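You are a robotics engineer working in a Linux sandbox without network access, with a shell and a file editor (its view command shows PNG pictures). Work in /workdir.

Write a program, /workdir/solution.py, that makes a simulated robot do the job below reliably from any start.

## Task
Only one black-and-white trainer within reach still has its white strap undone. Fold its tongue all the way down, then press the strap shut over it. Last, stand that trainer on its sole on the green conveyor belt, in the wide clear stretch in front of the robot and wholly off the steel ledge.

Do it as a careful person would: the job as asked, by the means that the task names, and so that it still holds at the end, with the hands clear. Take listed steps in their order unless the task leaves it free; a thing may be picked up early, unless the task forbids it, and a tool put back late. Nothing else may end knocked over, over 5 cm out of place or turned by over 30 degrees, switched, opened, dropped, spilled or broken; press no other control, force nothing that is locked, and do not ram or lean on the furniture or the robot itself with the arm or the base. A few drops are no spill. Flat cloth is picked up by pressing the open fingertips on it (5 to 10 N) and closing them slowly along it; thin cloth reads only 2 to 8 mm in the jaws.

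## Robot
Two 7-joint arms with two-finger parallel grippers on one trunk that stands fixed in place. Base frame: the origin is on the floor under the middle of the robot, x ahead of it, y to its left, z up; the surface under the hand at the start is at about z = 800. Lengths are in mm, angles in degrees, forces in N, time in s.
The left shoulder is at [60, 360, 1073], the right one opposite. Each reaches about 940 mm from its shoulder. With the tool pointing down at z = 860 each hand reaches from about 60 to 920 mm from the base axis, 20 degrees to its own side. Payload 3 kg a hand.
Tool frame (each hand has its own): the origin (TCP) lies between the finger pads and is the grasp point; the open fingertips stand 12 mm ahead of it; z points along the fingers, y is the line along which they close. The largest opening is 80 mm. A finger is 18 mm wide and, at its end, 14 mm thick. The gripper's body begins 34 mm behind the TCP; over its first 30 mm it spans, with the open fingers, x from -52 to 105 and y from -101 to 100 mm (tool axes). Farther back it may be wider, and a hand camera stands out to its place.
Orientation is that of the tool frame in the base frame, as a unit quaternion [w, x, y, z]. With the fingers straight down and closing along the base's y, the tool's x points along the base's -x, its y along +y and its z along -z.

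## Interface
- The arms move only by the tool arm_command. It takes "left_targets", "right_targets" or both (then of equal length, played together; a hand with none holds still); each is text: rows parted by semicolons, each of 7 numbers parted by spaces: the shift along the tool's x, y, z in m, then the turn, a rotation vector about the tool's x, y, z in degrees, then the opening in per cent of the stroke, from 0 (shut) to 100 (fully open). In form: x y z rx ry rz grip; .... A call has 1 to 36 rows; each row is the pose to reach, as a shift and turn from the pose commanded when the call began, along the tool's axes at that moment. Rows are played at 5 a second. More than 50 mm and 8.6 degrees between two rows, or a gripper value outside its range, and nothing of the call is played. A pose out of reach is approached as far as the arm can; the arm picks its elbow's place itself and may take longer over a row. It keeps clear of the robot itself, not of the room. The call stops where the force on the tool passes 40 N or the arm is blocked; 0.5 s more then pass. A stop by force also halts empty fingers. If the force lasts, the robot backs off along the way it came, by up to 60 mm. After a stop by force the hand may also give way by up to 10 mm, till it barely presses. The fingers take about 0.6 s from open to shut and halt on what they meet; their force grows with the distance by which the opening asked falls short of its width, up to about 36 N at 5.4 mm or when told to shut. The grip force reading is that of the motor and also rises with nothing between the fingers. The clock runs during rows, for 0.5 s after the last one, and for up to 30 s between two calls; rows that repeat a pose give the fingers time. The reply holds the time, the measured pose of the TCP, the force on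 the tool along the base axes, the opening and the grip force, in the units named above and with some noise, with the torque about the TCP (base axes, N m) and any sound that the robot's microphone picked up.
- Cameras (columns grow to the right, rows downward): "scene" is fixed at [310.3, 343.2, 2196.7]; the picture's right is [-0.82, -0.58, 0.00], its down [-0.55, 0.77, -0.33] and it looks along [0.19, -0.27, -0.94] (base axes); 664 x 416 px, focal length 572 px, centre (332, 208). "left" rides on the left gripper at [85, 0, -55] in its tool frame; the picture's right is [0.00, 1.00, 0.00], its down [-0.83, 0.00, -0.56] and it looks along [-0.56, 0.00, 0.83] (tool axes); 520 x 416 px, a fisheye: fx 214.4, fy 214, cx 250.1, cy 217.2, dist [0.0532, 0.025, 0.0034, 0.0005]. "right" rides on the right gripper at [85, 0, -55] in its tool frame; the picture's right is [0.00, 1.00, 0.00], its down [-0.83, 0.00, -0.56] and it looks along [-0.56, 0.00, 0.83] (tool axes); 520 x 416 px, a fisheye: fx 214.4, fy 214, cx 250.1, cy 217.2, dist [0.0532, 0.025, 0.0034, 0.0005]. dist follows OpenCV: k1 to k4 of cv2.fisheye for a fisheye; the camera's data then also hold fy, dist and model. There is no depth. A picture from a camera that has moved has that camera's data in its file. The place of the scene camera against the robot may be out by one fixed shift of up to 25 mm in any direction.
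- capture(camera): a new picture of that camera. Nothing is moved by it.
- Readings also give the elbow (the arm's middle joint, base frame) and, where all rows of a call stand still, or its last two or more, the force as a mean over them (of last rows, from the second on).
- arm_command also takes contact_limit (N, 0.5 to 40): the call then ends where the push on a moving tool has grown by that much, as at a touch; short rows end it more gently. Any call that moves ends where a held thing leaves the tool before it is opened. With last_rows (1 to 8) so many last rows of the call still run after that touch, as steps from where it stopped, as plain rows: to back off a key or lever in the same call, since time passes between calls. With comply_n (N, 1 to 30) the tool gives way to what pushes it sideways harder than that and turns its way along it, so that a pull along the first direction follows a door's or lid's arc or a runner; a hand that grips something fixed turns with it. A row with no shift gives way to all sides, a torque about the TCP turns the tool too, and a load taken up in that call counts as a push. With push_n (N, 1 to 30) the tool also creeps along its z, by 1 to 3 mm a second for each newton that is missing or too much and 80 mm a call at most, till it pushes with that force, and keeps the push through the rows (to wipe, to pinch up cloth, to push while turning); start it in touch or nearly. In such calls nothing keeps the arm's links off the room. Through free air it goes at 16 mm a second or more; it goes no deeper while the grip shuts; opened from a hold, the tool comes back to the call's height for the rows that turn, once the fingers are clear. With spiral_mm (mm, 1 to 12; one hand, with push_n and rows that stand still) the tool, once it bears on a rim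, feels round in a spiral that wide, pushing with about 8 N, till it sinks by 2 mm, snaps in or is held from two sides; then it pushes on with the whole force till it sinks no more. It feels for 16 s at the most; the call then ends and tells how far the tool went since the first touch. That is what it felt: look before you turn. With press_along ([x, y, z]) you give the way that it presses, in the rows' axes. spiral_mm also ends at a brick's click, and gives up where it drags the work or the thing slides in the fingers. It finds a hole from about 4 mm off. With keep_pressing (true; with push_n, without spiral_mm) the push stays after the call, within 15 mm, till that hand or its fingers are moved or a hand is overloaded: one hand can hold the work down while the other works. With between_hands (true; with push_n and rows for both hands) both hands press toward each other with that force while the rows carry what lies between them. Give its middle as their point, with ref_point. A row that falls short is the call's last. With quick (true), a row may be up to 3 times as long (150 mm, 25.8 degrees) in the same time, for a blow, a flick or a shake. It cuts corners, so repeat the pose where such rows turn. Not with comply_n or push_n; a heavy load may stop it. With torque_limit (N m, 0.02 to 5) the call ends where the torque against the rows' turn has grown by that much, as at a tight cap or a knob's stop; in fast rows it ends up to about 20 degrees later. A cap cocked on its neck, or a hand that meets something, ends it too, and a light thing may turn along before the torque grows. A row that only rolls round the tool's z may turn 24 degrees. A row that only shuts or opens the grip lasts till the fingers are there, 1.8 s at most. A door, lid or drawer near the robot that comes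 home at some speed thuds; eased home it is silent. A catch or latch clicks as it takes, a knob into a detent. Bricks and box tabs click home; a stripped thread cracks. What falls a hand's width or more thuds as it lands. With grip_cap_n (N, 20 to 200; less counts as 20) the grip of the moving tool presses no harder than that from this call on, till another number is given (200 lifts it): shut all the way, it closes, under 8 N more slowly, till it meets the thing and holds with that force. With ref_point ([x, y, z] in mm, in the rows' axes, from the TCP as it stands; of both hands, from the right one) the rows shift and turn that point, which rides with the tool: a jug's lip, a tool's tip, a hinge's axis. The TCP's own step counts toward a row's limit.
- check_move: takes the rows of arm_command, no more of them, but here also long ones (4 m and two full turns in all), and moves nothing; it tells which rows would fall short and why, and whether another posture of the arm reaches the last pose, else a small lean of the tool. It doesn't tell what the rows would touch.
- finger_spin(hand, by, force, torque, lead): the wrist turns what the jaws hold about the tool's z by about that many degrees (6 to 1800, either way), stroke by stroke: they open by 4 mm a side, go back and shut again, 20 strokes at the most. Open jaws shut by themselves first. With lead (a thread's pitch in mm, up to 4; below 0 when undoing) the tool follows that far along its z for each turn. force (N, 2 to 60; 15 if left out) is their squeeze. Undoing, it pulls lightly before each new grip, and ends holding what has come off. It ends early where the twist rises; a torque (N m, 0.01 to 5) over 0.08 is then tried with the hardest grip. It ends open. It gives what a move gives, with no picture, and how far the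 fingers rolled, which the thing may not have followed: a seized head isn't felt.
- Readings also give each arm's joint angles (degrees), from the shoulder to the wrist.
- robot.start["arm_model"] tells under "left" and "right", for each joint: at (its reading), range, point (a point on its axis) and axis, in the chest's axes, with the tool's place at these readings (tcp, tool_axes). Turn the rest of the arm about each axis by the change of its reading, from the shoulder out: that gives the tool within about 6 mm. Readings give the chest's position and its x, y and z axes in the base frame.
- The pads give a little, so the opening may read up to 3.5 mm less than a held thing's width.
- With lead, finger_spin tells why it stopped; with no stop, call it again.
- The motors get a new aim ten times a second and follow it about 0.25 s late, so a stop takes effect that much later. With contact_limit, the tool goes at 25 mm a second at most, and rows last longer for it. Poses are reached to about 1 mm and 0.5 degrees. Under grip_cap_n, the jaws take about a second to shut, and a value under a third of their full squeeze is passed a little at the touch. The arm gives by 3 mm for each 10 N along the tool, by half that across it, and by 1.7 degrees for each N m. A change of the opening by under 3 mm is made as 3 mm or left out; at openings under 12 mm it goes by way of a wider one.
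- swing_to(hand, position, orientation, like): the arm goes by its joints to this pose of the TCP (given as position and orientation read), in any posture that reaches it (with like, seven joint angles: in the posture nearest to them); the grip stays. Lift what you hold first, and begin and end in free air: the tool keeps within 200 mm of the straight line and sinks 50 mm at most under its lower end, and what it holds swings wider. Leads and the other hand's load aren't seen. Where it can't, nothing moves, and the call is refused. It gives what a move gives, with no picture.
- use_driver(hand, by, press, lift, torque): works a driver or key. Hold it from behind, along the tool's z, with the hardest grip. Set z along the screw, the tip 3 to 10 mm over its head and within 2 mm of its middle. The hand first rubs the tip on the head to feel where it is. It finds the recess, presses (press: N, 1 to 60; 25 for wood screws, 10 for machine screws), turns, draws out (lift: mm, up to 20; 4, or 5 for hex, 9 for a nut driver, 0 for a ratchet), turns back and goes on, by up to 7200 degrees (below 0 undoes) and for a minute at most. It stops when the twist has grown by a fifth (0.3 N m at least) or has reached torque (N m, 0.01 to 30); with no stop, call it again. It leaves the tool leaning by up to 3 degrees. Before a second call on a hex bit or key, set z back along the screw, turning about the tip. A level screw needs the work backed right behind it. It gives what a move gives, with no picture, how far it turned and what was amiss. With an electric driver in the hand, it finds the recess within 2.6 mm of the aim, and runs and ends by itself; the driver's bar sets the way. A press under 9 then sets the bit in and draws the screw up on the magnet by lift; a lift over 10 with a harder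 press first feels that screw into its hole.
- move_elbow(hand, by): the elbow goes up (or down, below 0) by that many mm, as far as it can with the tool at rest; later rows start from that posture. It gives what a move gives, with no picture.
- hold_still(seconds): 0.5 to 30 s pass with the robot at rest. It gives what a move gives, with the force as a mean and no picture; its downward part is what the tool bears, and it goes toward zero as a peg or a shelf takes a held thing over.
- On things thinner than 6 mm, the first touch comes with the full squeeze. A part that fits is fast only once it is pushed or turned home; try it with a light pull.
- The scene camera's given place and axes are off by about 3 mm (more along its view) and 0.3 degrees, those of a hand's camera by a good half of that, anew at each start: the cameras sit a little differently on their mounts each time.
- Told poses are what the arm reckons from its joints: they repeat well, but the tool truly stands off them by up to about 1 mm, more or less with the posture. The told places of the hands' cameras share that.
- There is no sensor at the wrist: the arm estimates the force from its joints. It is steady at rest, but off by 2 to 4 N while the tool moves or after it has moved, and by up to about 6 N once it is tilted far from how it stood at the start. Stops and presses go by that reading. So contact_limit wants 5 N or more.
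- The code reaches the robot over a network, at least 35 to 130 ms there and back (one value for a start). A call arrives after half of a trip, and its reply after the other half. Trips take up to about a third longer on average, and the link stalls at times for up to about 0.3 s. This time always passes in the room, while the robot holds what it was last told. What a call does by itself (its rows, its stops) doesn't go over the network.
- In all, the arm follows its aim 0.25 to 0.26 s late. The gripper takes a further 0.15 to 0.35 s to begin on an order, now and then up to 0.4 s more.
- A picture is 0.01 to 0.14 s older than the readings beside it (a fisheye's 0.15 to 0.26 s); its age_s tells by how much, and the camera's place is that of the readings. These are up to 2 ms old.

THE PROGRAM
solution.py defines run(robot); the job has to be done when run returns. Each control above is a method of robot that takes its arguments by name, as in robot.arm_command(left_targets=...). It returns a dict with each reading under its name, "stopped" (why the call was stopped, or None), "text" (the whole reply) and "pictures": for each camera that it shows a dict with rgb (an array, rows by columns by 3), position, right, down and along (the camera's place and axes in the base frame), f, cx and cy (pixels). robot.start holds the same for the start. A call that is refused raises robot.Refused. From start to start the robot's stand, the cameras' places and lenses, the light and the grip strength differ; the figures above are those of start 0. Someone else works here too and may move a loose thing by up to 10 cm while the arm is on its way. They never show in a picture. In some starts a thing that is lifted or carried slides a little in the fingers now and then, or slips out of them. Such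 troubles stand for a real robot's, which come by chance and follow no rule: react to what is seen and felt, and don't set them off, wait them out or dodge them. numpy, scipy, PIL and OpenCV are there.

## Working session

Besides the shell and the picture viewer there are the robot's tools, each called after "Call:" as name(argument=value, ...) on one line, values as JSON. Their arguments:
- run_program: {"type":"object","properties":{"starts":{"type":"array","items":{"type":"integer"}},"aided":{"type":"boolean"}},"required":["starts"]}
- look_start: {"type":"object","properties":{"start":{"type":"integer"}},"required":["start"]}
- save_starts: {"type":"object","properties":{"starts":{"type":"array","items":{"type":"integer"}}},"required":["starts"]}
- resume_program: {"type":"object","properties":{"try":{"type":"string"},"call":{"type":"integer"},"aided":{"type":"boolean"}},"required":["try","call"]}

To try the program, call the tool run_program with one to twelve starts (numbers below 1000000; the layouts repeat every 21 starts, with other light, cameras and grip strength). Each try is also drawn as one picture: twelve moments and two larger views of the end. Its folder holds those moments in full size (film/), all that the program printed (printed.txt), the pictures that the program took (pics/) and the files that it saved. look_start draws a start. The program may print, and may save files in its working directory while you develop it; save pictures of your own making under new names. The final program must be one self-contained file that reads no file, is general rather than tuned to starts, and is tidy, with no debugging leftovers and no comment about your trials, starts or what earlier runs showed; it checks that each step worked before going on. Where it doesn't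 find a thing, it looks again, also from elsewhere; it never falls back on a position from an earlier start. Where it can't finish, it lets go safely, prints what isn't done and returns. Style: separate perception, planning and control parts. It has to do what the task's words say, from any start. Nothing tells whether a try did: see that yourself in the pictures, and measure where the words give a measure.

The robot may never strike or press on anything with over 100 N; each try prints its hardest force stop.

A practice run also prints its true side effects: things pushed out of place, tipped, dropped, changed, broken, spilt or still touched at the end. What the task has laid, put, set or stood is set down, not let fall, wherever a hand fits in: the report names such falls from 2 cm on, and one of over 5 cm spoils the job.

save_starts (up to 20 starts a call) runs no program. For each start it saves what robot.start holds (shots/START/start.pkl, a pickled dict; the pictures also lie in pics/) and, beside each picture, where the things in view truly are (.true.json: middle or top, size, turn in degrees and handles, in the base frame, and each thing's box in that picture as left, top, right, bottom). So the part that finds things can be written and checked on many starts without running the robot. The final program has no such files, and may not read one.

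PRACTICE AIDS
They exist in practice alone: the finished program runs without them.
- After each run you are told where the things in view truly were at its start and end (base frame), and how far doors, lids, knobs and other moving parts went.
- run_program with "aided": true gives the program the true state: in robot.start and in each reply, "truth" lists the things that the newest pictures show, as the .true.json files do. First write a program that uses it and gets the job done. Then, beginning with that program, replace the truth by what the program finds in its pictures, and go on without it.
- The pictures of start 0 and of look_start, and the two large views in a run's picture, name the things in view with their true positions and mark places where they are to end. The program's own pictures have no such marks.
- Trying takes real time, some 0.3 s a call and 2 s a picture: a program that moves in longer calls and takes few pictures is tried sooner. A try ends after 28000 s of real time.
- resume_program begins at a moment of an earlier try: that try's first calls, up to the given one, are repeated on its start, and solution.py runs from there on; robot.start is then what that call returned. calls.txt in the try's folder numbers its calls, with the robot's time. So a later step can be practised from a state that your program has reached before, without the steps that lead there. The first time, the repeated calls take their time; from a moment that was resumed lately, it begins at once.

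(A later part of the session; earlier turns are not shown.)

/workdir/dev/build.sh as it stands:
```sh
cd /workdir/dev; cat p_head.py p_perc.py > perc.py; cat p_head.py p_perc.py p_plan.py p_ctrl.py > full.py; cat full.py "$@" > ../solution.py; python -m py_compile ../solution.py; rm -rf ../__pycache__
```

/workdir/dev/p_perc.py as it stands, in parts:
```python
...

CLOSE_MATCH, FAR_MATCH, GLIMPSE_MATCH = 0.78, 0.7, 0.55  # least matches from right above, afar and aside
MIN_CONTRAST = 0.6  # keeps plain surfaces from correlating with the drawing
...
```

```bash
cd /workdir; sed -i 's/GLIMPSE_MATCH = 0.78, 0.7, 0.55 /GLIMPSE_MATCH = 0.78, 0.7, 0.4 /' dev/p_perc.py; sh dev/build.sh; diff dev/final_v1.py solution.py; cp solution.py dev/final_v2.py; md5sum solution.py
```

```text
127c127
< CLOSE_MATCH, FAR_MATCH, GLIMPSE_MATCH = 0.78, 0.7, 0.55  # least matches from right above, afar and aside
---
> CLOSE_MATCH, FAR_MATCH, GLIMPSE_MATCH = 0.78, 0.7, 0.4  # least matches from right above, afar and aside
2e142937677350171b5b3490802ea9c2  solution.py
```

Call:
run_program(starts=[311,98765,502,1313,2468,9001,40404,77123,200200,654321])

```text
start 311: the program ran to its end; ended at 121 s after 61 calls; force stops 0; side effects: none; picture: runs/036_start311/film.png
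truly, at the start (base frame, mm): shoe tongue middle [510.0, -11.0, 898.0], turned to 35.0 degrees (shut 0.0, open 75.0); hook-and-loop strap middle [484.0, -52.0, 891.0], turned to 60.0 degrees (shut 0.0, open 88.0); medium black-and-white left trainer middle [502.0, -8.0, 853.0], turned -115.0 degrees; conveyor belt top [850.0, 30.0, 800.0], turned -90.0 degrees; medium shoe form middle [478.0, 210.0, 855.0], turned -67.0 degrees; strap end middle [492.0, -35.0, 946.0], turned to 48.0 degrees (shut 0.0, open 70.0); medium shoe form middle [478.0, 210.0, 848.0], turned -67.0 degrees; small shoe form middle [446.0, -276.0, 845.0], turned -84.0 degrees; outer side of the collar middle [482.0, 33.0, 872.0], turned to -0.0 degrees (shut 0.0, open 28.0); medium shoe form middle [478.0, 210.0, 841.0], turned -67.0 degrees; small shoe form middle [446.0, -276.0, 838.0], turned -84.0 degrees; medium shoe form middle [478.0, 210.0, 834.0], turned -67.0 degrees; small shoe form middle [446.0, -276.0, 831.0], turned -84.0 degrees; medium shoe form middle [472.0, -353.0, 849.0], turned -89.0 degrees; outer side of the collar middle [662.0, 276.0, 874.0], turned to -0.0 degrees (shut 0.0, open 28.0); medium shoe form middle [478.0, 210.0, 827.0], turned -67.0 degrees
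truly, at the end (base frame, mm): shoe tongue middle [803.0, 96.0, 880.0], turned to -0.0 degrees (shut 0.0, open 75.0); hook-and-loop strap middle [810.0, 78.0, 885.0], turned to -0.0 degrees (shut 0.0, open 88.0); medium black-and-white left trainer middle [808.0, 95.0, 853.0], turned -89.0 degrees; conveyor belt top [850.0, 30.0, 800.0], turned -90.0 degrees; large shoe form middle [450.0, 535.0, 898.0], turned -74.0 degrees; medium shoe form middle [460.0, 425.0, 891.0], turned -89.0 degrees; medium shoe form middle [461.0, 425.0, 884.0], turned -89.0 degrees; large shoe form middle [481.0, -447.0, 883.0], turned -94.0 degrees; medium shoe form middle [461.0, 425.0, 876.0], turned -89.0 degrees; large shoe form middle [481.0, -447.0, 875.0], turned -94.0 degrees; medium shoe form middle [461.0, 425.0, 869.0], turned -89.0 degrees; large shoe form middle [481.0, -447.0, 867.0], turned -94.0 degrees; large shoe form middle [457.0, 359.0, 883.0], turned -86.0 degrees; medium shoe form middle [461.0, 425.0, 862.0], turned -89.0 degrees; large shoe form middle [481.0, -447.0, 860.0], turned -94.0 degrees; large shoe form middle [457.0, 359.0, 875.0], turned -86.0 degrees
truly, parts that move: shoe tongue turns from 0 (shut) to 75 (open) degrees: 35 at the start, -0 to 35 on the way, -0 at the end; hook-and-loop strap turns from 0 (shut) to 88 (open) degrees: 60 at the start, -0 to 60 on the way, -0 at the end; strap end turns from 0 (shut) to 70 (open) degrees: 48 at the start, -0 to 48 on the way, -0 at the end; outer side of the collar turns from 0 (shut) to 28 (open) degrees: -0 at the start, -0 to -0 on the way, -0 at the end; outer side of the collar turns from 0 (shut) to 28 (open) degrees: -0 at the start, -0 to -0 on the way, -0 at the end; outer side of the collar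 turns from 0 (shut) to 28 (open) degrees: -0 at the start, -0 to -0 on the way, -0 at the end; inner side of the collar turns from 0 (shut) to 28 (open) degrees: -0 at the start, -0 to -0 on the way, -0 at the end; inner side of the collar turns from 0 (shut) to 28 (open) degrees: -0 at the start, -0 to -0 on the way, -0 at the end
Done: the trainer stands fastened on the belt.

start 98765: the program ran to its end; ended at 106 s after 51 calls; force stops 0; side effects: none; picture: runs/036_start98765/film.png
truly, at the start (base frame, mm): shoe tongue middle [510.0, -11.0, 898.0], turned to 35.0 degrees (shut 0.0, open 75.0); hook-and-loop strap middle [484.0, -52.0, 891.0], turned to 60.0 degrees (shut 0.0, open 88.0); medium black-and-white left trainer middle [502.0, -8.0, 853.0], turned -115.0 degrees; conveyor belt top [850.0, 30.0, 800.0], turned -90.0 degrees; small shoe form middle [446.0, -276.0, 845.0], turned -84.0 degrees; medium shoe form middle [472.0, -353.0, 849.0], turned -89.0 degrees; small shoe form middle [446.0, -276.0, 838.0], turned -84.0 degrees; medium shoe form middle [472.0, -353.0, 841.0], turned -89.0 degrees; small shoe form middle [446.0, -276.0, 831.0], turned -84.0 degrees; medium shoe form middle [472.0, -353.0, 834.0], turned -89.0 degrees; small shoe form middle [446.0, -276.0, 825.0], turned -84.0 degrees; medium shoe form middle [472.0, -353.0, 827.0], turned -89.0 degrees; small shoe form middle [446.0, -276.0, 818.0], turned -84.0 degrees; large shoe form middle [481.0, -447.0, 883.0], turned -94.0 degrees; outer side of the collar middle [692.0, -285.0, 872.0], turned to -0.0 degrees (shut 0.0, open 28.0); medium shoe form middle [472.0, -353.0, 820.0], turned -89.0 degrees
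truly, at the end (base frame, mm): shoe tongue middle [800.0, 97.0, 880.0], turned to -0.0 degrees (shut 0.0, open 75.0); hook-and-loop strap middle [808.0, 79.0, 885.0], turned to -0.0 degrees (shut 0.0, open 88.0); medium black-and-white left trainer middle [805.0, 96.0, 853.0], turned -89.0 degrees; conveyor belt top [850.0, 30.0, 800.0], turned -90.0 degrees; large shoe form middle [450.0, 535.0, 898.0], turned -74.0 degrees; large shoe form middle [450.0, 535.0, 890.0], turned -74.0 degrees; medium shoe form middle [461.0, 425.0, 891.0], turned -89.0 degrees; large shoe form middle [450.0, 535.0, 883.0], turned -74.0 degrees; medium shoe form middle [461.0, 425.0, 884.0], turned -89.0 degrees; large shoe form middle [481.0, -447.0, 883.0], turned -94.0 degrees; large shoe form middle [450.0, 535.0, 875.0], turned -74.0 degrees; medium shoe form middle [461.0, 425.0, 876.0], turned -89.0 degrees; large shoe form middle [481.0, -447.0, 875.0], turned -94.0 degrees; large shoe form middle [450.0, 535.0, 867.0], turned -74.0 degrees; medium shoe form middle [461.0, 425.0, 869.0], turned -89.0 degrees; large shoe form middle [481.0, -447.0, 867.0], turned -94.0 degrees
truly, parts that move: shoe tongue turns from 0 (shut) to 75 (open) degrees: 35 at the start, -0 to 35 on the way, -0 at the end; hook-and-loop strap turns from 0 (shut) to 88 (open) degrees: 60 at the start, -0 to 60 on the way, -0 at the end; outer side of the collar turns from 0 (shut) to 28 (open) degrees: -0 at the start, -0 to -0 on the way, -0 at the end; strap end turns from 0 (shut) to 70 (open) degrees: 48 at the start, -0 to 48 on the way, -0 at the end; inner side of the collar turns from 0 (shut) to 28 (open) degrees: -0 at the start, -0 to -0 on the way, -0 at the end; inner side of the collar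 turns from 0 (shut) to 28 (open) degrees: -0 at the start, -0 to -0 on the way, -0 at the end; inner side of the collar turns from 0 (shut) to 28 (open) degrees: -0 at the start, -0 to -0 on the way, -0 at the end; inner side of the collar turns from 0 (shut) to 28 (open) degrees: -0 at the start, -0 to -0 on the way, -0 at the end
Done: the trainer stands fastened on the belt.

start 502: the program ran to its end; ended at 140 s after 72 calls; force stops 0; side effects: none; picture: runs/036_start502/film.png
truly, at the start (base frame, mm): shoe tongue middle [510.0, -11.0, 898.0], turned to 35.0 degrees (shut 0.0, open 75.0); hook-and-loop strap middle [484.0, -52.0, 891.0], turned to 60.0 degrees (shut 0.0, open 88.0); medium black-and-white left trainer middle [502.0, -8.0, 853.0], turned -115.0 degrees; conveyor belt top [850.0, 30.0, 800.0], turned -90.0 degrees; strap end middle [492.0, -35.0, 946.0], turned to 48.0 degrees (shut 0.0, open 70.0); hook-and-loop strap middle [697.0, 326.0, 887.0], turned to -0.0 degrees (shut 0.0, open 88.0); shoe tongue middle [691.0, 307.0, 882.0], turned to -0.0 degrees (shut 0.0, open 75.0); outer side of the collar middle [662.0, 276.0, 874.0], turned to -0.0 degrees (shut 0.0, open 28.0); inner side of the collar middle [657.0, 334.0, 874.0], turned to -0.0 degrees (shut 0.0, open 28.0); inner side of the collar middle [649.0, 364.0, 874.0], turned to -0.0 degrees (shut 0.0, open 28.0); hook-and-loop strap middle [687.0, 380.0, 887.0], turned to -0.0 degrees (shut 0.0, open 88.0); strap end middle [701.0, 276.0, 873.0], turned to -0.0 degrees (shut 0.0, open 70.0); shoe tongue middle [677.0, 397.0, 882.0], turned to -0.0 degrees (shut 0.0, open 75.0); outer side of the collar middle [642.0, 422.0, 874.0], turned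 to -0.0 degrees (shut 0.0, open 28.0); strap end middle [681.0, 430.0, 873.0], turned to -0.0 degrees (shut 0.0, open 70.0); small shoe form middle [446.0, -276.0, 845.0], turned -84.0 degrees
truly, at the end (base frame, mm): shoe tongue middle [797.0, 97.0, 880.0], turned to -0.0 degrees (shut 0.0, open 75.0); hook-and-loop strap middle [805.0, 79.0, 885.0], turned to -0.0 degrees (shut 0.0, open 88.0); medium black-and-white left trainer middle [802.0, 96.0, 853.0], turned -89.0 degrees; conveyor belt top [850.0, 30.0, 800.0], turned -90.0 degrees; medium shoe form middle [460.0, 425.0, 891.0], turned -89.0 degrees; medium shoe form middle [461.0, 425.0, 884.0], turned -89.0 degrees; large shoe form middle [481.0, -447.0, 883.0], turned -94.0 degrees; medium shoe form middle [461.0, 425.0, 876.0], turned -89.0 degrees; large shoe form middle [481.0, -447.0, 875.0], turned -94.0 degrees; medium shoe form middle [461.0, 425.0, 869.0], turned -89.0 degrees; large shoe form middle [457.0, 359.0, 883.0], turned -86.0 degrees; large shoe form middle [481.0, -447.0, 867.0], turned -94.0 degrees; large shoe form middle [457.0, 359.0, 875.0], turned -86.0 degrees; large shoe form middle [481.0, -447.0, 860.0], turned -94.0 degrees; large shoe form middle [457.0, 359.0, 867.0], turned -86.0 degrees; large shoe form middle [481.0, -447.0, 852.0], turned -94.0 degrees
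truly, parts that move: shoe tongue turns from 0 (shut) to 75 (open) degrees: 35 at the start, 35 to 35 on the way, 35 at the end; hook-and-loop strap turns from 0 (shut) to 88 (open) degrees: 60 at the start, 60 to 60 on the way, 60 at the end; strap end turns from 0 (shut) to 70 (open) degrees: 48 at the start, 48 to 48 on the way, 48 at the end; hook-and-loop strap turns from 0 (shut) to 88 (open) degrees: -0 at the start, -0 to -0 on the way, -0 at the end; shoe tongue turns from 0 (shut) to 75 (open) degrees: -0 at the start, -0 to -0 on the way, -0 at the end; outer side of the collar turns from 0 (shut) to 28 (open) degrees: -0 at the start, -0 to -0 on the way, -0 at the end; inner side of the collar turns from 0 (shut) to 28 (open) degrees: -0 at the start, -0 to -0 on the way, -0 at the end; inner side of the collar turns from 0 (shut) to 28 (open) degrees: -0 at the start, -0 to -0 on the way, -0 at the end
Done: the trainer stands fastened on the belt.

start 1313: the program ran to its end; ended at 107 s after 51 calls; force stops 0; side effects: none; picture: runs/036_start1313/film.png
truly, at the start (base frame, mm): shoe tongue middle [510.0, -11.0, 898.0], turned to 35.0 degrees (shut 0.0, open 75.0); hook-and-loop strap middle [484.0, -52.0, 891.0], turned to 60.0 degrees (shut 0.0, open 88.0); medium black-and-white left trainer middle [502.0, -8.0, 853.0], turned -115.0 degrees; conveyor belt top [850.0, 30.0, 800.0], turned -90.0 degrees; outer side of the collar middle [692.0, -284.0, 872.0], turned to -0.0 degrees (shut 0.0, open 28.0); shoe tongue middle [721.0, -256.0, 880.0], turned to -0.0 degrees (shut 0.0, open 75.0); hook-and-loop strap middle [729.0, -238.0, 885.0], turned to -0.0 degrees (shut 0.0, open 88.0); inner side of the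 collar middle [691.0, -228.0, 872.0], turned to -0.0 degrees (shut 0.0, open 28.0); hook-and-loop strap middle [713.0, -370.0, 887.0], turned to -0.0 degrees (shut 0.0, open 88.0); inner side of the collar middle [672.0, -375.0, 874.0], turned to -0.0 degrees (shut 0.0, open 28.0); strap end middle [729.0, -287.0, 871.0], turned to -0.0 degrees (shut 0.0, open 70.0); shoe tongue middle [712.0, -390.0, 882.0], turned to -0.0 degrees (shut 0.0, open 75.0); outer side of the collar middle [693.0, -429.0, 874.0], turned to -0.0 degrees (shut 0.0, open 28.0); strap end middle [731.0, -417.0, 873.0], turned to -0.0 degrees (shut 0.0, open 70.0); medium black-and-white right trainer middle [726.0, -255.0, 853.0], turned -90.0 degrees; strap end middle [693.0, -474.0, 873.0], turned to -0.0 degrees (shut 0.0, open 70.0)
truly, at the end (base frame, mm): shoe tongue middle [800.0, 96.0, 880.0], turned to -0.0 degrees (shut 0.0, open 75.0); hook-and-loop strap middle [808.0, 78.0, 885.0], turned to -0.0 degrees (shut 0.0, open 88.0); medium black-and-white left trainer middle [804.0, 95.0, 853.0], turned -89.0 degrees; conveyor belt top [850.0, 30.0, 800.0], turned -90.0 degrees; large shoe form middle [450.0, 535.0, 898.0], turned -74.0 degrees; large shoe form middle [450.0, 535.0, 890.0], turned -74.0 degrees; medium shoe form middle [460.0, 425.0, 891.0], turned -89.0 degrees; large shoe form middle [450.0, 535.0, 883.0], turned -74.0 degrees; medium shoe form middle [461.0, 425.0, 884.0], turned -89.0 degrees; large shoe form middle [481.0, -447.0, 883.0], turned -94.0 degrees; large shoe form middle [450.0, 535.0, 875.0], turned -74.0 degrees; medium shoe form middle [461.0, 425.0, 876.0], turned -89.0 degrees; large shoe form middle [481.0, -447.0, 875.0], turned -94.0 degrees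; medium shoe form middle [461.0, 425.0, 869.0], turned -89.0 degrees; large shoe form middle [450.0, 535.0, 867.0], turned -74.0 degrees; large shoe form middle [481.0, -447.0, 867.0], turned -94.0 degrees
truly, parts that move: shoe tongue turns from 0 (shut) to 75 (open) degrees: 35 at the start, 35 to 35 on the way, 35 at the end; hook-and-loop strap turns from 0 (shut) to 88 (open) degrees: 60 at the start, 60 to 60 on the way, 60 at the end; outer side of the collar turns from 0 (shut) to 28 (open) degrees: -0 at the start, -0 to -0 on the way, -0 at the end; shoe tongue turns from 0 (shut) to 75 (open) degrees: -0 at the start, -0 to -0 on the way, -0 at the end; hook-and-loop strap turns from 0 (shut) to 88 (open) degrees: -0 at the start, -0 to -0 on the way, -0 at the end; inner side of the collar turns from 0 (shut) to 28 (open) degrees: -0 at the start, -0 to -0 on the way, -0 at the end; hook-and-loop strap turns from 0 (shut) to 88 (open) degrees: -0 at the start, -0 to -0 on the way, -0 at the end; inner side of the collar turns from 0 (shut) to 28 (open) degrees: -0 at the start, -0 to -0 on the way, -0 at the end
Done: the trainer stands fastened on the belt.

start 2468: the program ran to its end; ended at 105 s after 51 calls; force stops 0; side effects: none; picture: runs/036_start2468/film.png
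truly, at the start (base frame, mm): shoe tongue middle [510.0, -11.0, 898.0], turned to 35.0 degrees (shut 0.0, open 75.0); hook-and-loop strap middle [484.0, -52.0, 891.0], turned to 60.0 degrees (shut 0.0, open 88.0); medium black-and-white left trainer middle [502.0, -8.0, 853.0], turned -115.0 degrees; conveyor belt top [850.0, 30.0, 800.0], turned -90.0 degrees; small shoe form middle [446.0, -276.0, 845.0], turned -84.0 degrees; small shoe form middle [446.0, -276.0, 838.0], turned -84.0 degrees; small shoe form middle [446.0, -276.0, 831.0], turned -84.0 degrees; medium shoe form middle [472.0, -353.0, 849.0], turned -89.0 degrees; strap end middle [492.0, -35.0, 946.0], turned to 48.0 degrees (shut 0.0, open 70.0); small shoe form middle [446.0, -276.0, 825.0], turned -84.0 degrees; medium shoe form middle [472.0, -353.0, 841.0], turned -89.0 degrees; small shoe form middle [446.0, -276.0, 818.0], turned -84.0 degrees; medium shoe form middle [472.0, -353.0, 834.0], turned -89.0 degrees; medium shoe form middle [472.0, -353.0, 827.0], turned -89.0 degrees; large shoe form middle [481.0, -447.0, 883.0], turned -94.0 degrees; medium shoe form middle [472.0, -353.0, 820.0], turned -89.0 degrees
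truly, at the end (base frame, mm): shoe tongue middle [801.0, 96.0, 880.0], turned to -0.0 degrees (shut 0.0, open 75.0); hook-and-loop strap middle [808.0, 78.0, 885.0], turned to -0.0 degrees (shut 0.0, open 88.0); medium black-and-white left trainer middle [806.0, 95.0, 853.0], turned -90.0 degrees; conveyor belt top [850.0, 30.0, 800.0], turned -90.0 degrees; large shoe form middle [450.0, 535.0, 898.0], turned -74.0 degrees; large shoe form middle [450.0, 535.0, 890.0], turned -74.0 degrees; medium shoe form middle [461.0, 425.0, 891.0], turned -89.0 degrees; large shoe form middle [450.0, 535.0, 883.0], turned -74.0 degrees; large shoe form middle [481.0, -447.0, 883.0], turned -94.0 degrees; medium shoe form middle [461.0, 425.0, 884.0], turned -89.0 degrees; large shoe form middle [450.0, 535.0, 875.0], turned -74.0 degrees; medium shoe form middle [461.0, 425.0, 876.0], turned -89.0 degrees; large shoe form middle [481.0, -447.0, 875.0], turned -94.0 degrees; large shoe form middle [450.0, 535.0, 867.0], turned -74.0 degrees; medium shoe form middle [461.0, 425.0, 869.0], turned -89.0 degrees; large shoe form middle [481.0, -447.0, 867.0], turned -94.0 degrees
truly, parts that move: shoe tongue turns from 0 (shut) to 75 (open) degrees: 35 at the start, -0 to 35 on the way, -0 at the end; hook-and-loop strap turns from 0 (shut) to 88 (open) degrees: 60 at the start, -0 to 60 on the way, -0 at the end; strap end turns from 0 (shut) to 70 (open) degrees: 48 at the start, -0 to 48 on the way, -0 at the end; inner side of the collar turns from 0 (shut) to 28 (open) degrees: -0 at the start, -0 to -0 on the way, -0 at the end; outer side of the collar turns from 0 (shut) to 28 (open) degrees: -0 at the start, -0 to -0 on the way, -0 at the end; inner side of the collar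 turns from 0 (shut) to 28 (open) degrees: -0 at the start, -0 to -0 on the way, -0 at the end; inner side of the collar turns from 0 (shut) to 28 (open) degrees: -0 at the start, -0 to -0 on the way, -0 at the end; outer side of the collar turns from 0 (shut) to 28 (open) degrees: -0 at the start, -0 to -0 on the way, -0 at the end
Done: the trainer stands fastened on the belt.

start 9001: the program ran to its end; ended at 108 s after 51 calls; force stops 0; side effects: none; picture: runs/036_start9001/film.png
truly, at the start (base frame, mm): shoe tongue middle [510.0, -11.0, 898.0], turned to 35.0 degrees (shut 0.0, open 75.0); hook-and-loop strap middle [484.0, -52.0, 891.0], turned to 60.0 degrees (shut 0.0, open 88.0); medium black-and-white left trainer middle [502.0, -8.0, 853.0], turned -115.0 degrees; conveyor belt top [850.0, 30.0, 800.0], turned -90.0 degrees; inner side of the collar middle [672.0, -375.0, 874.0], turned to -0.0 degrees (shut 0.0, open 28.0); hook-and-loop strap middle [712.0, -371.0, 887.0], turned to -0.0 degrees (shut 0.0, open 88.0); shoe tongue middle [712.0, -390.0, 882.0], turned to -0.0 degrees (shut 0.0, open 75.0); outer side of the collar middle [692.0, -285.0, 872.0], turned to -0.0 degrees (shut 0.0, open 28.0); outer side of the collar middle [693.0, -429.0, 874.0], turned to -0.0 degrees (shut 0.0, open 28.0); shoe tongue middle [721.0, -256.0, 880.0], turned to -0.0 degrees (shut 0.0, open 75.0); strap end middle [492.0, -35.0, 946.0], turned to 48.0 degrees (shut 0.0, open 70.0); medium shoe form middle [478.0, 210.0, 855.0], turned -67.0 degrees; strap end middle [729.0, -288.0, 871.0], turned to -0.0 degrees (shut 0.0, open 70.0); hook-and-loop strap middle [729.0, -238.0, 885.0], turned to -0.0 degrees (shut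 0.0, open 88.0); inner side of the collar middle [691.0, -228.0, 872.0], turned to -0.0 degrees (shut 0.0, open 28.0); medium shoe form middle [478.0, 210.0, 848.0], turned -67.0 degrees
truly, at the end (base frame, mm): shoe tongue middle [799.0, 95.0, 880.0], turned to -0.0 degrees (shut 0.0, open 75.0); hook-and-loop strap middle [806.0, 78.0, 885.0], turned to -0.0 degrees (shut 0.0, open 88.0); medium black-and-white left trainer middle [804.0, 95.0, 853.0], turned -90.0 degrees; conveyor belt top [850.0, 30.0, 800.0], turned -90.0 degrees; large shoe form middle [450.0, 535.0, 898.0], turned -74.0 degrees; large shoe form middle [450.0, 535.0, 890.0], turned -74.0 degrees; medium shoe form middle [461.0, 425.0, 891.0], turned -89.0 degrees; large shoe form middle [450.0, 535.0, 883.0], turned -74.0 degrees; medium shoe form middle [461.0, 425.0, 884.0], turned -89.0 degrees; large shoe form middle [481.0, -447.0, 883.0], turned -94.0 degrees; large shoe form middle [450.0, 535.0, 875.0], turned -74.0 degrees; medium shoe form middle [461.0, 425.0, 876.0], turned -89.0 degrees; large shoe form middle [481.0, -447.0, 875.0], turned -94.0 degrees; large shoe form middle [450.0, 535.0, 867.0], turned -74.0 degrees; medium shoe form middle [461.0, 425.0, 869.0], turned -89.0 degrees; large shoe form middle [481.0, -447.0, 867.0], turned -94.0 degrees
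truly, parts that move: shoe tongue turns from 0 (shut) to 75 (open) degrees: 35 at the start, 35 to 35 on the way, 35 at the end; hook-and-loop strap turns from 0 (shut) to 88 (open) degrees: 60 at the start, 60 to 60 on the way, 60 at the end; inner side of the collar turns from 0 (shut) to 28 (open) degrees: -0 at the start, -0 to -0 on the way, -0 at the end; hook-and-loop strap turns from 0 (shut) to 88 (open) degrees: -0 at the start, -0 to -0 on the way, -0 at the end; shoe tongue turns from 0 (shut) to 75 (open) degrees: -0 at the start, -0 to -0 on the way, -0 at the end; outer side of the collar turns from 0 (shut) to 28 (open) degrees: -0 at the start, -0 to -0 on the way, -0 at the end; outer side of the collar turns from 0 (shut) to 28 (open) degrees: -0 at the start, -0 to -0 on the way, -0 at the end; shoe tongue turns from 0 (shut) to 75 (open) degrees: -0 at the start, -0 to -0 on the way, -0 at the end
Done: the trainer stands fastened on the belt.

start 40404: the program ran to its end; ended at 98 s after 48 calls; force stops 0; side effects: none; picture: runs/036_start40404/film.png
truly, at the start (base frame, mm): shoe tongue middle [510.0, 39.0, 898.0], turned to 35.0 degrees (shut 0.0, open 75.0); hook-and-loop strap middle [484.0, -2.0, 891.0], turned to 60.0 degrees (shut 0.0, open 88.0); medium black-and-white left trainer middle [502.0, 42.0, 853.0], turned -115.0 degrees; conveyor belt top [850.0, 80.0, 800.0], turned -90.0 degrees; medium shoe form middle [478.0, 260.0, 855.0], turned -67.0 degrees; medium shoe form middle [478.0, 260.0, 848.0], turned -67.0 degrees; large shoe form middle [457.0, 409.0, 883.0], turned -86.0 degrees; medium shoe form middle [478.0, 260.0, 841.0], turned -67.0 degrees; large shoe form middle [457.0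, 409.0, 875.0], turned -86.0 degrees; small shoe form middle [459.0, 325.0, 838.0], turned -84.0 degrees; medium shoe form middle [478.0, 260.0, 834.0], turned -67.0 degrees; large shoe form middle [457.0, 409.0, 867.0], turned -86.0 degrees; small shoe form middle [459.0, 325.0, 831.0], turned -84.0 degrees; medium shoe form middle [478.0, 260.0, 827.0], turned -67.0 degrees; large shoe form middle [457.0, 409.0, 860.0], turned -86.0 degrees; small shoe form middle [459.0, 325.0, 825.0], turned -84.0 degrees
truly, at the end (base frame, mm): shoe tongue middle [805.0, 141.0, 880.0], turned to -0.0 degrees (shut 0.0, open 75.0); hook-and-loop strap middle [813.0, 124.0, 885.0], turned to -0.0 degrees (shut 0.0, open 88.0); medium black-and-white left trainer middle [809.0, 141.0, 853.0], turned -88.0 degrees; conveyor belt top [850.0, 80.0, 800.0], turned -90.0 degrees; medium shoe form middle [460.0, 475.0, 891.0], turned -89.0 degrees; medium shoe form middle [461.0, 475.0, 884.0], turned -89.0 degrees; large shoe form middle [450.0, 585.0, 898.0], turned -74.0 degrees; medium shoe form middle [461.0, 475.0, 876.0], turned -89.0 degrees; large shoe form middle [457.0, 409.0, 883.0], turned -86.0 degrees; large shoe form middle [450.0, 585.0, 890.0], turned -74.0 degrees; medium shoe form middle [461.0, 475.0, 869.0], turned -89.0 degrees; large shoe form middle [481.0, -397.0, 883.0], turned -94.0 degrees; large shoe form middle [457.0, 409.0, 875.0], turned -86.0 degrees; large shoe form middle [450.0, 585.0, 883.0], turned -74.0 degrees; large shoe form middle [481.0, -397.0, 875.0], turned -94.0 degrees; large shoe form middle [457.0, 409.0, 867.0], turned -86.0 degrees
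truly, parts that move: shoe tongue turns from 0 (shut) to 75 (open) degrees: 35 at the start, -0 to 35 on the way, -0 at the end; hook-and-loop strap turns from 0 (shut) to 88 (open) degrees: 60 at the start, -0 to 60 on the way, -0 at the end; strap end turns from 0 (shut) to 70 (open) degrees: 48 at the start, -0 to 48 on the way, -0 at the end; outer side of the collar turns from 0 (shut) to 28 (open) degrees: -0 at the start, -0 to -0 on the way, -0 at the end; inner side of the collar turns from 0 (shut) to 28 (open) degrees: -0 at the start, -0 to -0 on the way, -0 at the end; hook-and-loop strap turns from 0 (shut) to 88 (open) degrees: 60 at the start, 60 to 60 on the way, 60 at the end; inner side of the collar turns from 0 (shut) to 28 (open) degrees: -0 at the start, -0 to -0 on the way, -0 at the end; inner side of the collar turns from 0 (shut) to 28 (open) degrees: -0 at the start, -0 to -0 on the way, -0 at the end
Done: the trainer stands fastened on the belt.

start 77123: the program ran to its end; ended at 122 s after 62 calls; force stops 0; side effects: none; picture: runs/036_start77123/film.png
truly, at the start (base frame, mm): shoe tongue middle [510.0, -11.0, 898.0], turned to 35.0 degrees (shut 0.0, open 75.0); hook-and-loop strap middle [484.0, -52.0, 891.0], turned to 60.0 degrees (shut 0.0, open 88.0); medium black-and-white left trainer middle [502.0, -8.0, 853.0], turned -115.0 degrees; conveyor belt top [850.0, 30.0, 800.0], turned -90.0 degrees; outer side of the collar middle [662.0, 276.0, 874.0], turned to -0.0 degrees (shut 0.0, open 28.0); strap end middle [701.0, 276.0, 873.0], turned to -0.0 degrees (shut 0.0, open 70.0); shoe tongue middle [691.0, 307.0, 882.0], turned to -0.0 degrees (shut 0.0, open 75.0); hook-and-loop strap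 middle [698.0, 326.0, 887.0], turned to -0.0 degrees (shut 0.0, open 88.0); inner side of the collar middle [657.0, 334.0, 874.0], turned to -0.0 degrees (shut 0.0, open 28.0); inner side of the collar middle [649.0, 364.0, 874.0], turned to -0.0 degrees (shut 0.0, open 28.0); hook-and-loop strap middle [687.0, 380.0, 887.0], turned to -0.0 degrees (shut 0.0, open 88.0); shoe tongue middle [677.0, 397.0, 882.0], turned to -0.0 degrees (shut 0.0, open 75.0); large black-and-white right trainer middle [696.0, 308.0, 855.0], turned -86.0 degrees; medium shoe form middle [478.0, 210.0, 855.0], turned -67.0 degrees; medium shoe form middle [478.0, 210.0, 848.0], turned -67.0 degrees; strap end middle [492.0, -35.0, 946.0], turned to 48.0 degrees (shut 0.0, open 70.0)
truly, at the end (base frame, mm): shoe tongue middle [802.0, 97.0, 880.0], turned to -0.0 degrees (shut 0.0, open 75.0); hook-and-loop strap middle [809.0, 79.0, 885.0], turned to -0.0 degrees (shut 0.0, open 88.0); medium black-and-white left trainer middle [806.0, 96.0, 853.0], turned -89.0 degrees; conveyor belt top [850.0, 30.0, 800.0], turned -90.0 degrees; medium shoe form middle [461.0, 425.0, 891.0], turned -89.0 degrees; medium shoe form middle [461.0, 425.0, 884.0], turned -89.0 degrees; large shoe form middle [481.0, -447.0, 883.0], turned -94.0 degrees; medium shoe form middle [461.0, 425.0, 876.0], turned -89.0 degrees; large shoe form middle [481.0, -447.0, 875.0], turned -94.0 degrees; medium shoe form middle [461.0, 425.0, 869.0], turned -89.0 degrees; large shoe form middle [481.0, -447.0, 867.0], turned -94.0 degrees; large shoe form middle [457.0, 358.0, 883.0], turned -86.0 degrees; large shoe form middle [481.0, -447.0, 860.0], turned -94.0 degrees; large shoe form middle [457.0, 358.0, 875.0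], turned -86.0 degrees; large shoe form middle [481.0, -447.0, 852.0], turned -94.0 degrees; large shoe form middle [457.0, 358.0, 867.0], turned -86.0 degrees
truly, parts that move: shoe tongue turns from 0 (shut) to 75 (open) degrees: 35 at the start, 35 to 35 on the way, 35 at the end; hook-and-loop strap turns from 0 (shut) to 88 (open) degrees: 60 at the start, 60 to 60 on the way, 60 at the end; outer side of the collar turns from 0 (shut) to 28 (open) degrees: -0 at the start, -0 to -0 on the way, -0 at the end; strap end turns from 0 (shut) to 70 (open) degrees: -0 at the start, -0 to -0 on the way, -0 at the end; shoe tongue turns from 0 (shut) to 75 (open) degrees: -0 at the start, -0 to -0 on the way, -0 at the end; hook-and-loop strap turns from 0 (shut) to 88 (open) degrees: -0 at the start, -0 to -0 on the way, -0 at the end; inner side of the collar turns from 0 (shut) to 28 (open) degrees: -0 at the start, -0 to -0 on the way, -0 at the end; inner side of the collar turns from 0 (shut) to 28 (open) degrees: -0 at the start, -0 to -0 on the way, -0 at the end
Done: the trainer stands fastened on the belt.

start 200200: the program ran to its end; ended at 110 s after 51 calls; force stops 0; side effects: none; picture: runs/036_start200200/film.png
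truly, at the start (base frame, mm): shoe tongue middle [510.0, -11.0, 898.0], turned to 35.0 degrees (shut 0.0, open 75.0); hook-and-loop strap middle [484.0, -52.0, 891.0], turned to 60.0 degrees (shut 0.0, open 88.0); medium black-and-white left trainer middle [502.0, -8.0, 853.0], turned -115.0 degrees; conveyor belt top [850.0, 30.0, 800.0], turned -90.0 degrees; strap end middle [492.0, -35.0, 946.0], turned to 48.0 degrees (shut 0.0, open 70.0); inner side of the collar middle [691.0, -228.0, 872.0], turned to -0.0 degrees (shut 0.0, open 28.0); hook-and-loop strap middle [729.0, -238.0, 885.0], turned to -0.0 degrees (shut 0.0, open 88.0); large shoe form middle [457.0, 358.0, 883.0], turned -86.0 degrees; outer side of the collar middle [692.0, -285.0, 872.0], turned to -0.0 degrees (shut 0.0, open 28.0); shoe tongue middle [721.0, -256.0, 880.0], turned to -0.0 degrees (shut 0.0, open 75.0); large shoe form middle [457.0, 358.0, 875.0], turned -86.0 degrees; outer side of the collar middle [662.0, 276.0, 874.0], turned to -0.0 degrees (shut 0.0, open 28.0); medium shoe form middle [478.0, 210.0, 855.0], turned -67.0 degrees; large shoe form middle [457.0, 358.0, 867.0], turned -86.0 degrees; inner side of the collar middle [657.0, 334.0, 874.0], turned to -0.0 degrees (shut 0.0, open 28.0); small shoe form middle [446.0, -276.0, 845.0], turned -84.0 degrees
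truly, at the end (base frame, mm): shoe tongue middle [797.0, 96.0, 880.0], turned to -0.0 degrees (shut 0.0, open 75.0); hook-and-loop strap middle [804.0, 78.0, 885.0], turned to -0.0 degrees (shut 0.0, open 88.0); medium black-and-white left trainer middle [802.0, 95.0, 853.0], turned -90.0 degrees; conveyor belt top [850.0, 30.0, 800.0], turned -90.0 degrees; large shoe form middle [450.0, 535.0, 898.0], turned -74.0 degrees; large shoe form middle [450.0, 535.0, 890.0], turned -74.0 degrees; medium shoe form middle [461.0, 425.0, 891.0], turned -89.0 degrees; large shoe form middle [450.0, 535.0, 883.0], turned -74.0 degrees; medium shoe form middle [461.0, 425.0, 884.0], turned -89.0 degrees; large shoe form middle [481.0, -447.0, 883.0], turned -94.0 degrees; large shoe form middle [450.0, 535.0, 875.0], turned -74.0 degrees; medium shoe form middle [461.0, 425.0, 876.0], turned -89.0 degrees; large shoe form middle [481.0, -447.0, 875.0], turned -94.0 degrees; large shoe form middle [450.0, 535.0, 867.0], turned -74.0 degrees; medium shoe form middle [461.0, 425.0, 869.0], turned -89.0 degrees; large shoe form middle [481.0, -447.0, 867.0], turned -94.0 degrees
truly, parts that move: shoe tongue turns from 0 (shut) to 75 (open) degrees: 35 at the start, 35 to 35 on the way, 35 at the end; hook-and-loop strap turns from 0 (shut) to 88 (open) degrees: 60 at the start, 60 to 60 on the way, 60 at the end; strap end turns from 0 (shut) to 70 (open) degrees: 48 at the start, -0 to 48 on the way, -0 at the end; inner side of the collar turns from 0 (shut) to 28 (open) degrees: -0 at the start, -0 to -0 on the way, -0 at the end; hook-and-loop strap turns from 0 (shut) to 88 (open) degrees: -0 at the start, -0 to -0 on the way, -0 at the end; outer side of the collar turns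 from 0 (shut) to 28 (open) degrees: -0 at the start, -0 to -0 on the way, -0 at the end; shoe tongue turns from 0 (shut) to 75 (open) degrees: -0 at the start, -0 to -0 on the way, -0 at the end; outer side of the collar turns from 0 (shut) to 28 (open) degrees: -0 at the start, -0 to -0 on the way, -0 at the end
Done: the trainer stands fastened on the belt.

start 654321: the program ran to its end; ended at 98 s after 48 calls; force stops 0; side effects: none; picture: runs/036_start654321/film.png
truly, at the start (base frame, mm): shoe tongue middle [510.0, 39.0, 898.0], turned to 35.0 degrees (shut 0.0, open 75.0); hook-and-loop strap middle [484.0, -2.0, 891.0], turned to 60.0 degrees (shut 0.0, open 88.0); medium black-and-white left trainer middle [502.0, 42.0, 853.0], turned -115.0 degrees; conveyor belt top [850.0, 80.0, 800.0], turned -90.0 degrees; outer side of the collar middle [662.0, 326.0, 874.0], turned to -0.0 degrees (shut 0.0, open 28.0); inner side of the collar middle [657.0, 384.0, 874.0], turned to -0.0 degrees (shut 0.0, open 28.0); shoe tongue middle [691.0, 357.0, 882.0], turned to -0.0 degrees (shut 0.0, open 75.0); hook-and-loop strap middle [698.0, 376.0, 887.0], turned to -0.0 degrees (shut 0.0, open 88.0); inner side of the collar middle [649.0, 414.0, 874.0], turned to -0.0 degrees (shut 0.0, open 28.0); strap end middle [701.0, 326.0, 873.0], turned to -0.0 degrees (shut 0.0, open 70.0); large shoe form middle [457.0, 408.0, 883.0], turned -86.0 degrees; medium shoe form middle [478.0, 260.0, 855.0], turned -67.0 degrees; large shoe form middle [457.0, 408.0, 875.0], turned -86.0 degrees; hook-and-loop strap middle [687.0, 430.0, 887.0], turned to -0.0 degrees (shut 0.0, open 88.0); medium shoe form middle [478.0, 260.0, 848.0],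 turned -67.0 degrees; hook-and-loop strap middle [729.0, -188.0, 885.0], turned to -0.0 degrees (shut 0.0, open 88.0)
truly, at the end (base frame, mm): shoe tongue middle [807.0, 131.0, 880.0], turned to -0.0 degrees (shut 0.0, open 75.0); hook-and-loop strap middle [815.0, 114.0, 885.0], turned to -0.0 degrees (shut 0.0, open 88.0); medium black-and-white left trainer middle [812.0, 131.0, 853.0], turned -89.0 degrees; conveyor belt top [850.0, 80.0, 800.0], turned -90.0 degrees; medium shoe form middle [461.0, 475.0, 891.0], turned -89.0 degrees; medium shoe form middle [461.0, 475.0, 884.0], turned -89.0 degrees; large shoe form middle [450.0, 585.0, 898.0], turned -74.0 degrees; medium shoe form middle [461.0, 475.0, 876.0], turned -89.0 degrees; large shoe form middle [457.0, 408.0, 883.0], turned -86.0 degrees; large shoe form middle [450.0, 585.0, 890.0], turned -74.0 degrees; large shoe form middle [481.0, -397.0, 883.0], turned -94.0 degrees; large shoe form middle [457.0, 408.0, 875.0], turned -86.0 degrees; large shoe form middle [450.0, 585.0, 883.0], turned -74.0 degrees; large shoe form middle [481.0, -397.0, 875.0], turned -94.0 degrees; large shoe form middle [457.0, 408.0, 867.0], turned -86.0 degrees; large shoe form middle [450.0, 585.0, 875.0], turned -74.0 degrees
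truly, parts that move: shoe tongue turns from 0 (shut) to 75 (open) degrees: 35 at the start, 35 to 35 on the way, 35 at the end; hook-and-loop strap turns from 0 (shut) to 88 (open) degrees: 60 at the start, 60 to 60 on the way, 60 at the end; outer side of the collar turns from 0 (shut) to 28 (open) degrees: -0 at the start, -0 to -0 on the way, -0 at the end; inner side of the collar turns from 0 (shut) to 28 (open) degrees: -0 at the start, -0 to -0 on the way, -0 at the end; shoe tongue turns from 0 (shut) to 75 (open) degrees: -0 at the start, -0 to -0 on the way, -0 at the end; hook-and-loop strap turns from 0 (shut) to 88 (open) degrees: -0 at the start, -0 to -0 on the way, -0 at the end; inner side of the collar turns from 0 (shut) to 28 (open) degrees: -0 at the start, -0 to -0 on the way, -0 at the end; strap end turns from 0 (shut) to 70 (open) degrees: -0 at the start, -0 to 48 on the way, -0 at the end
Done: the trainer stands fastened on the belt.
```

```bash
cd /workdir; python3 - <<'EOF'
for s in (1313,311,502,77123):
    L=[l.split() for l in open(f'runs/036_start{s}/calls.txt')]
    t=0; out=[]
    for n,tt,_,k in L:
        out.append(f"{n}:{'C' if k=='capture' else format(float(tt)-t,'.1f')}"); t=float(tt)
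    print(s,' '.join(out[23:]))
EOF
python3 dev/t_glimpse.py 036 | head -8
```

```text
1313 24:3.5 25:C 26:4.8 27:C 28:5.3 29:2.0 30:3.4 31:C 32:2.3 33:C 34:3.5 35:3.4 36:C 37:2.5 38:1.3 39:C 40:3.6 41:2.0 42:1.1 43:2.6 44:2.5 45:2.6 46:2.2 47:2.0 48:2.1 49:1.0 50:C 51:4.4
311 24:3.6 25:C 26:4.8 27:C 28:5.3 29:2.0 30:3.4 31:C 32:2.3 33:C 34:3.6 35:3.5 36:C 37:2.4 38:1.3 39:C 40:3.6 41:1.8 42:1.2 43:2.5 44:2.6 45:1.8 46:1.7 47:2.2 48:1.0 49:C 50:1.5 51:C 52:3.6 53:2.0 54:1.1 55:2.6 56:2.2 57:1.9 58:2.2 59:1.0 60:C 61:3.7
502 24:3.5 25:C 26:4.8 27:C 28:5.4 29:2.0 30:3.4 31:C 32:2.4 33:C 34:3.6 35:3.5 36:C 37:2.4 38:1.4 39:C 40:3.7 41:2.0 42:2.0 43:1.1 44:2.0 45:2.1 46:1.0 47:C 48:1.6 49:C 50:3.7 51:1.8 52:1.2 53:2.7 54:2.6 55:1.1 56:1.8 57:2.0 58:1.1 59:C 60:1.6 61:C 62:3.6 63:2.1 64:1.2 65:1.8 66:1.8 67:2.3 68:1.8 69:2.2 70:1.1 71:C 72:3.9
77123 24:3.6 25:C 26:4.8 27:C 28:5.1 29:1.9 30:3.4 31:C 32:2.3 33:C 34:3.5 35:3.4 36:C 37:2.3 38:1.4 39:C 40:3.6 41:2.0 42:1.2 43:3.2 44:1.1 45:2.0 46:1.9 47:1.0 48:C 49:1.5 50:C 51:3.6 52:2.0 53:1.1 54:2.0 55:2.2 56:2.2 57:2.0 58:2.0 59:2.1 60:1.0 61:C 62:3.7
close      n= 72 match min/5%/med 0.84 0.89 0.92  offset med/95%/max 0.0 0.0 0.0  mean du dv dh [0. 0. 0.] sd [0. 0. 0.]
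grasp      n= 14 match min/5%/med 0.87 0.89 0.93  offset med/95%/max 1.0 2.3 2.8  mean du dv dh [-0.4  0.2  0. ] sd [0.7 0.5 0.3]
strap_hi   n= 10 match min/5%/med 0.58 0.59 0.76  offset med/95%/max 2.2 3.3 3.4  mean du dv dh [ 0.7  1.1 -0. ] sd [1.3 0.9 0.3]
strap_lo   n= 10 match min/5%/med 0.54 0.55 0.71  offset med/95%/max 2.7 4.6 5.2  mean du dv dh [1.5 1.6 0.1] sd [1.3 1.3 0.3]
tongue_hi  n= 10 match min/5%/med 0.78 0.79 0.83  offset med/95%/max 3.7 5.7 6.8  mean du dv dh [ 2.3 -0.3 -0.3] sd [1.6 2.  0.5]
tongue_lo  n= 10 match min/5%/med 0.68 0.70 0.79  offset med/95%/max 2.4 5.4 6.8  mean du dv dh [-0.1  0.  -0.4] sd [1.4 1.9 0.5]
036_start2468/pics/017_left.png tongue_hi [ 0.78  6.84  5.04 -3.41 -0.7 ]
036_start200200/pics/021_left.png tongue_lo [ 0.8   6.83 -2.    4.1  -1.4 ]
```

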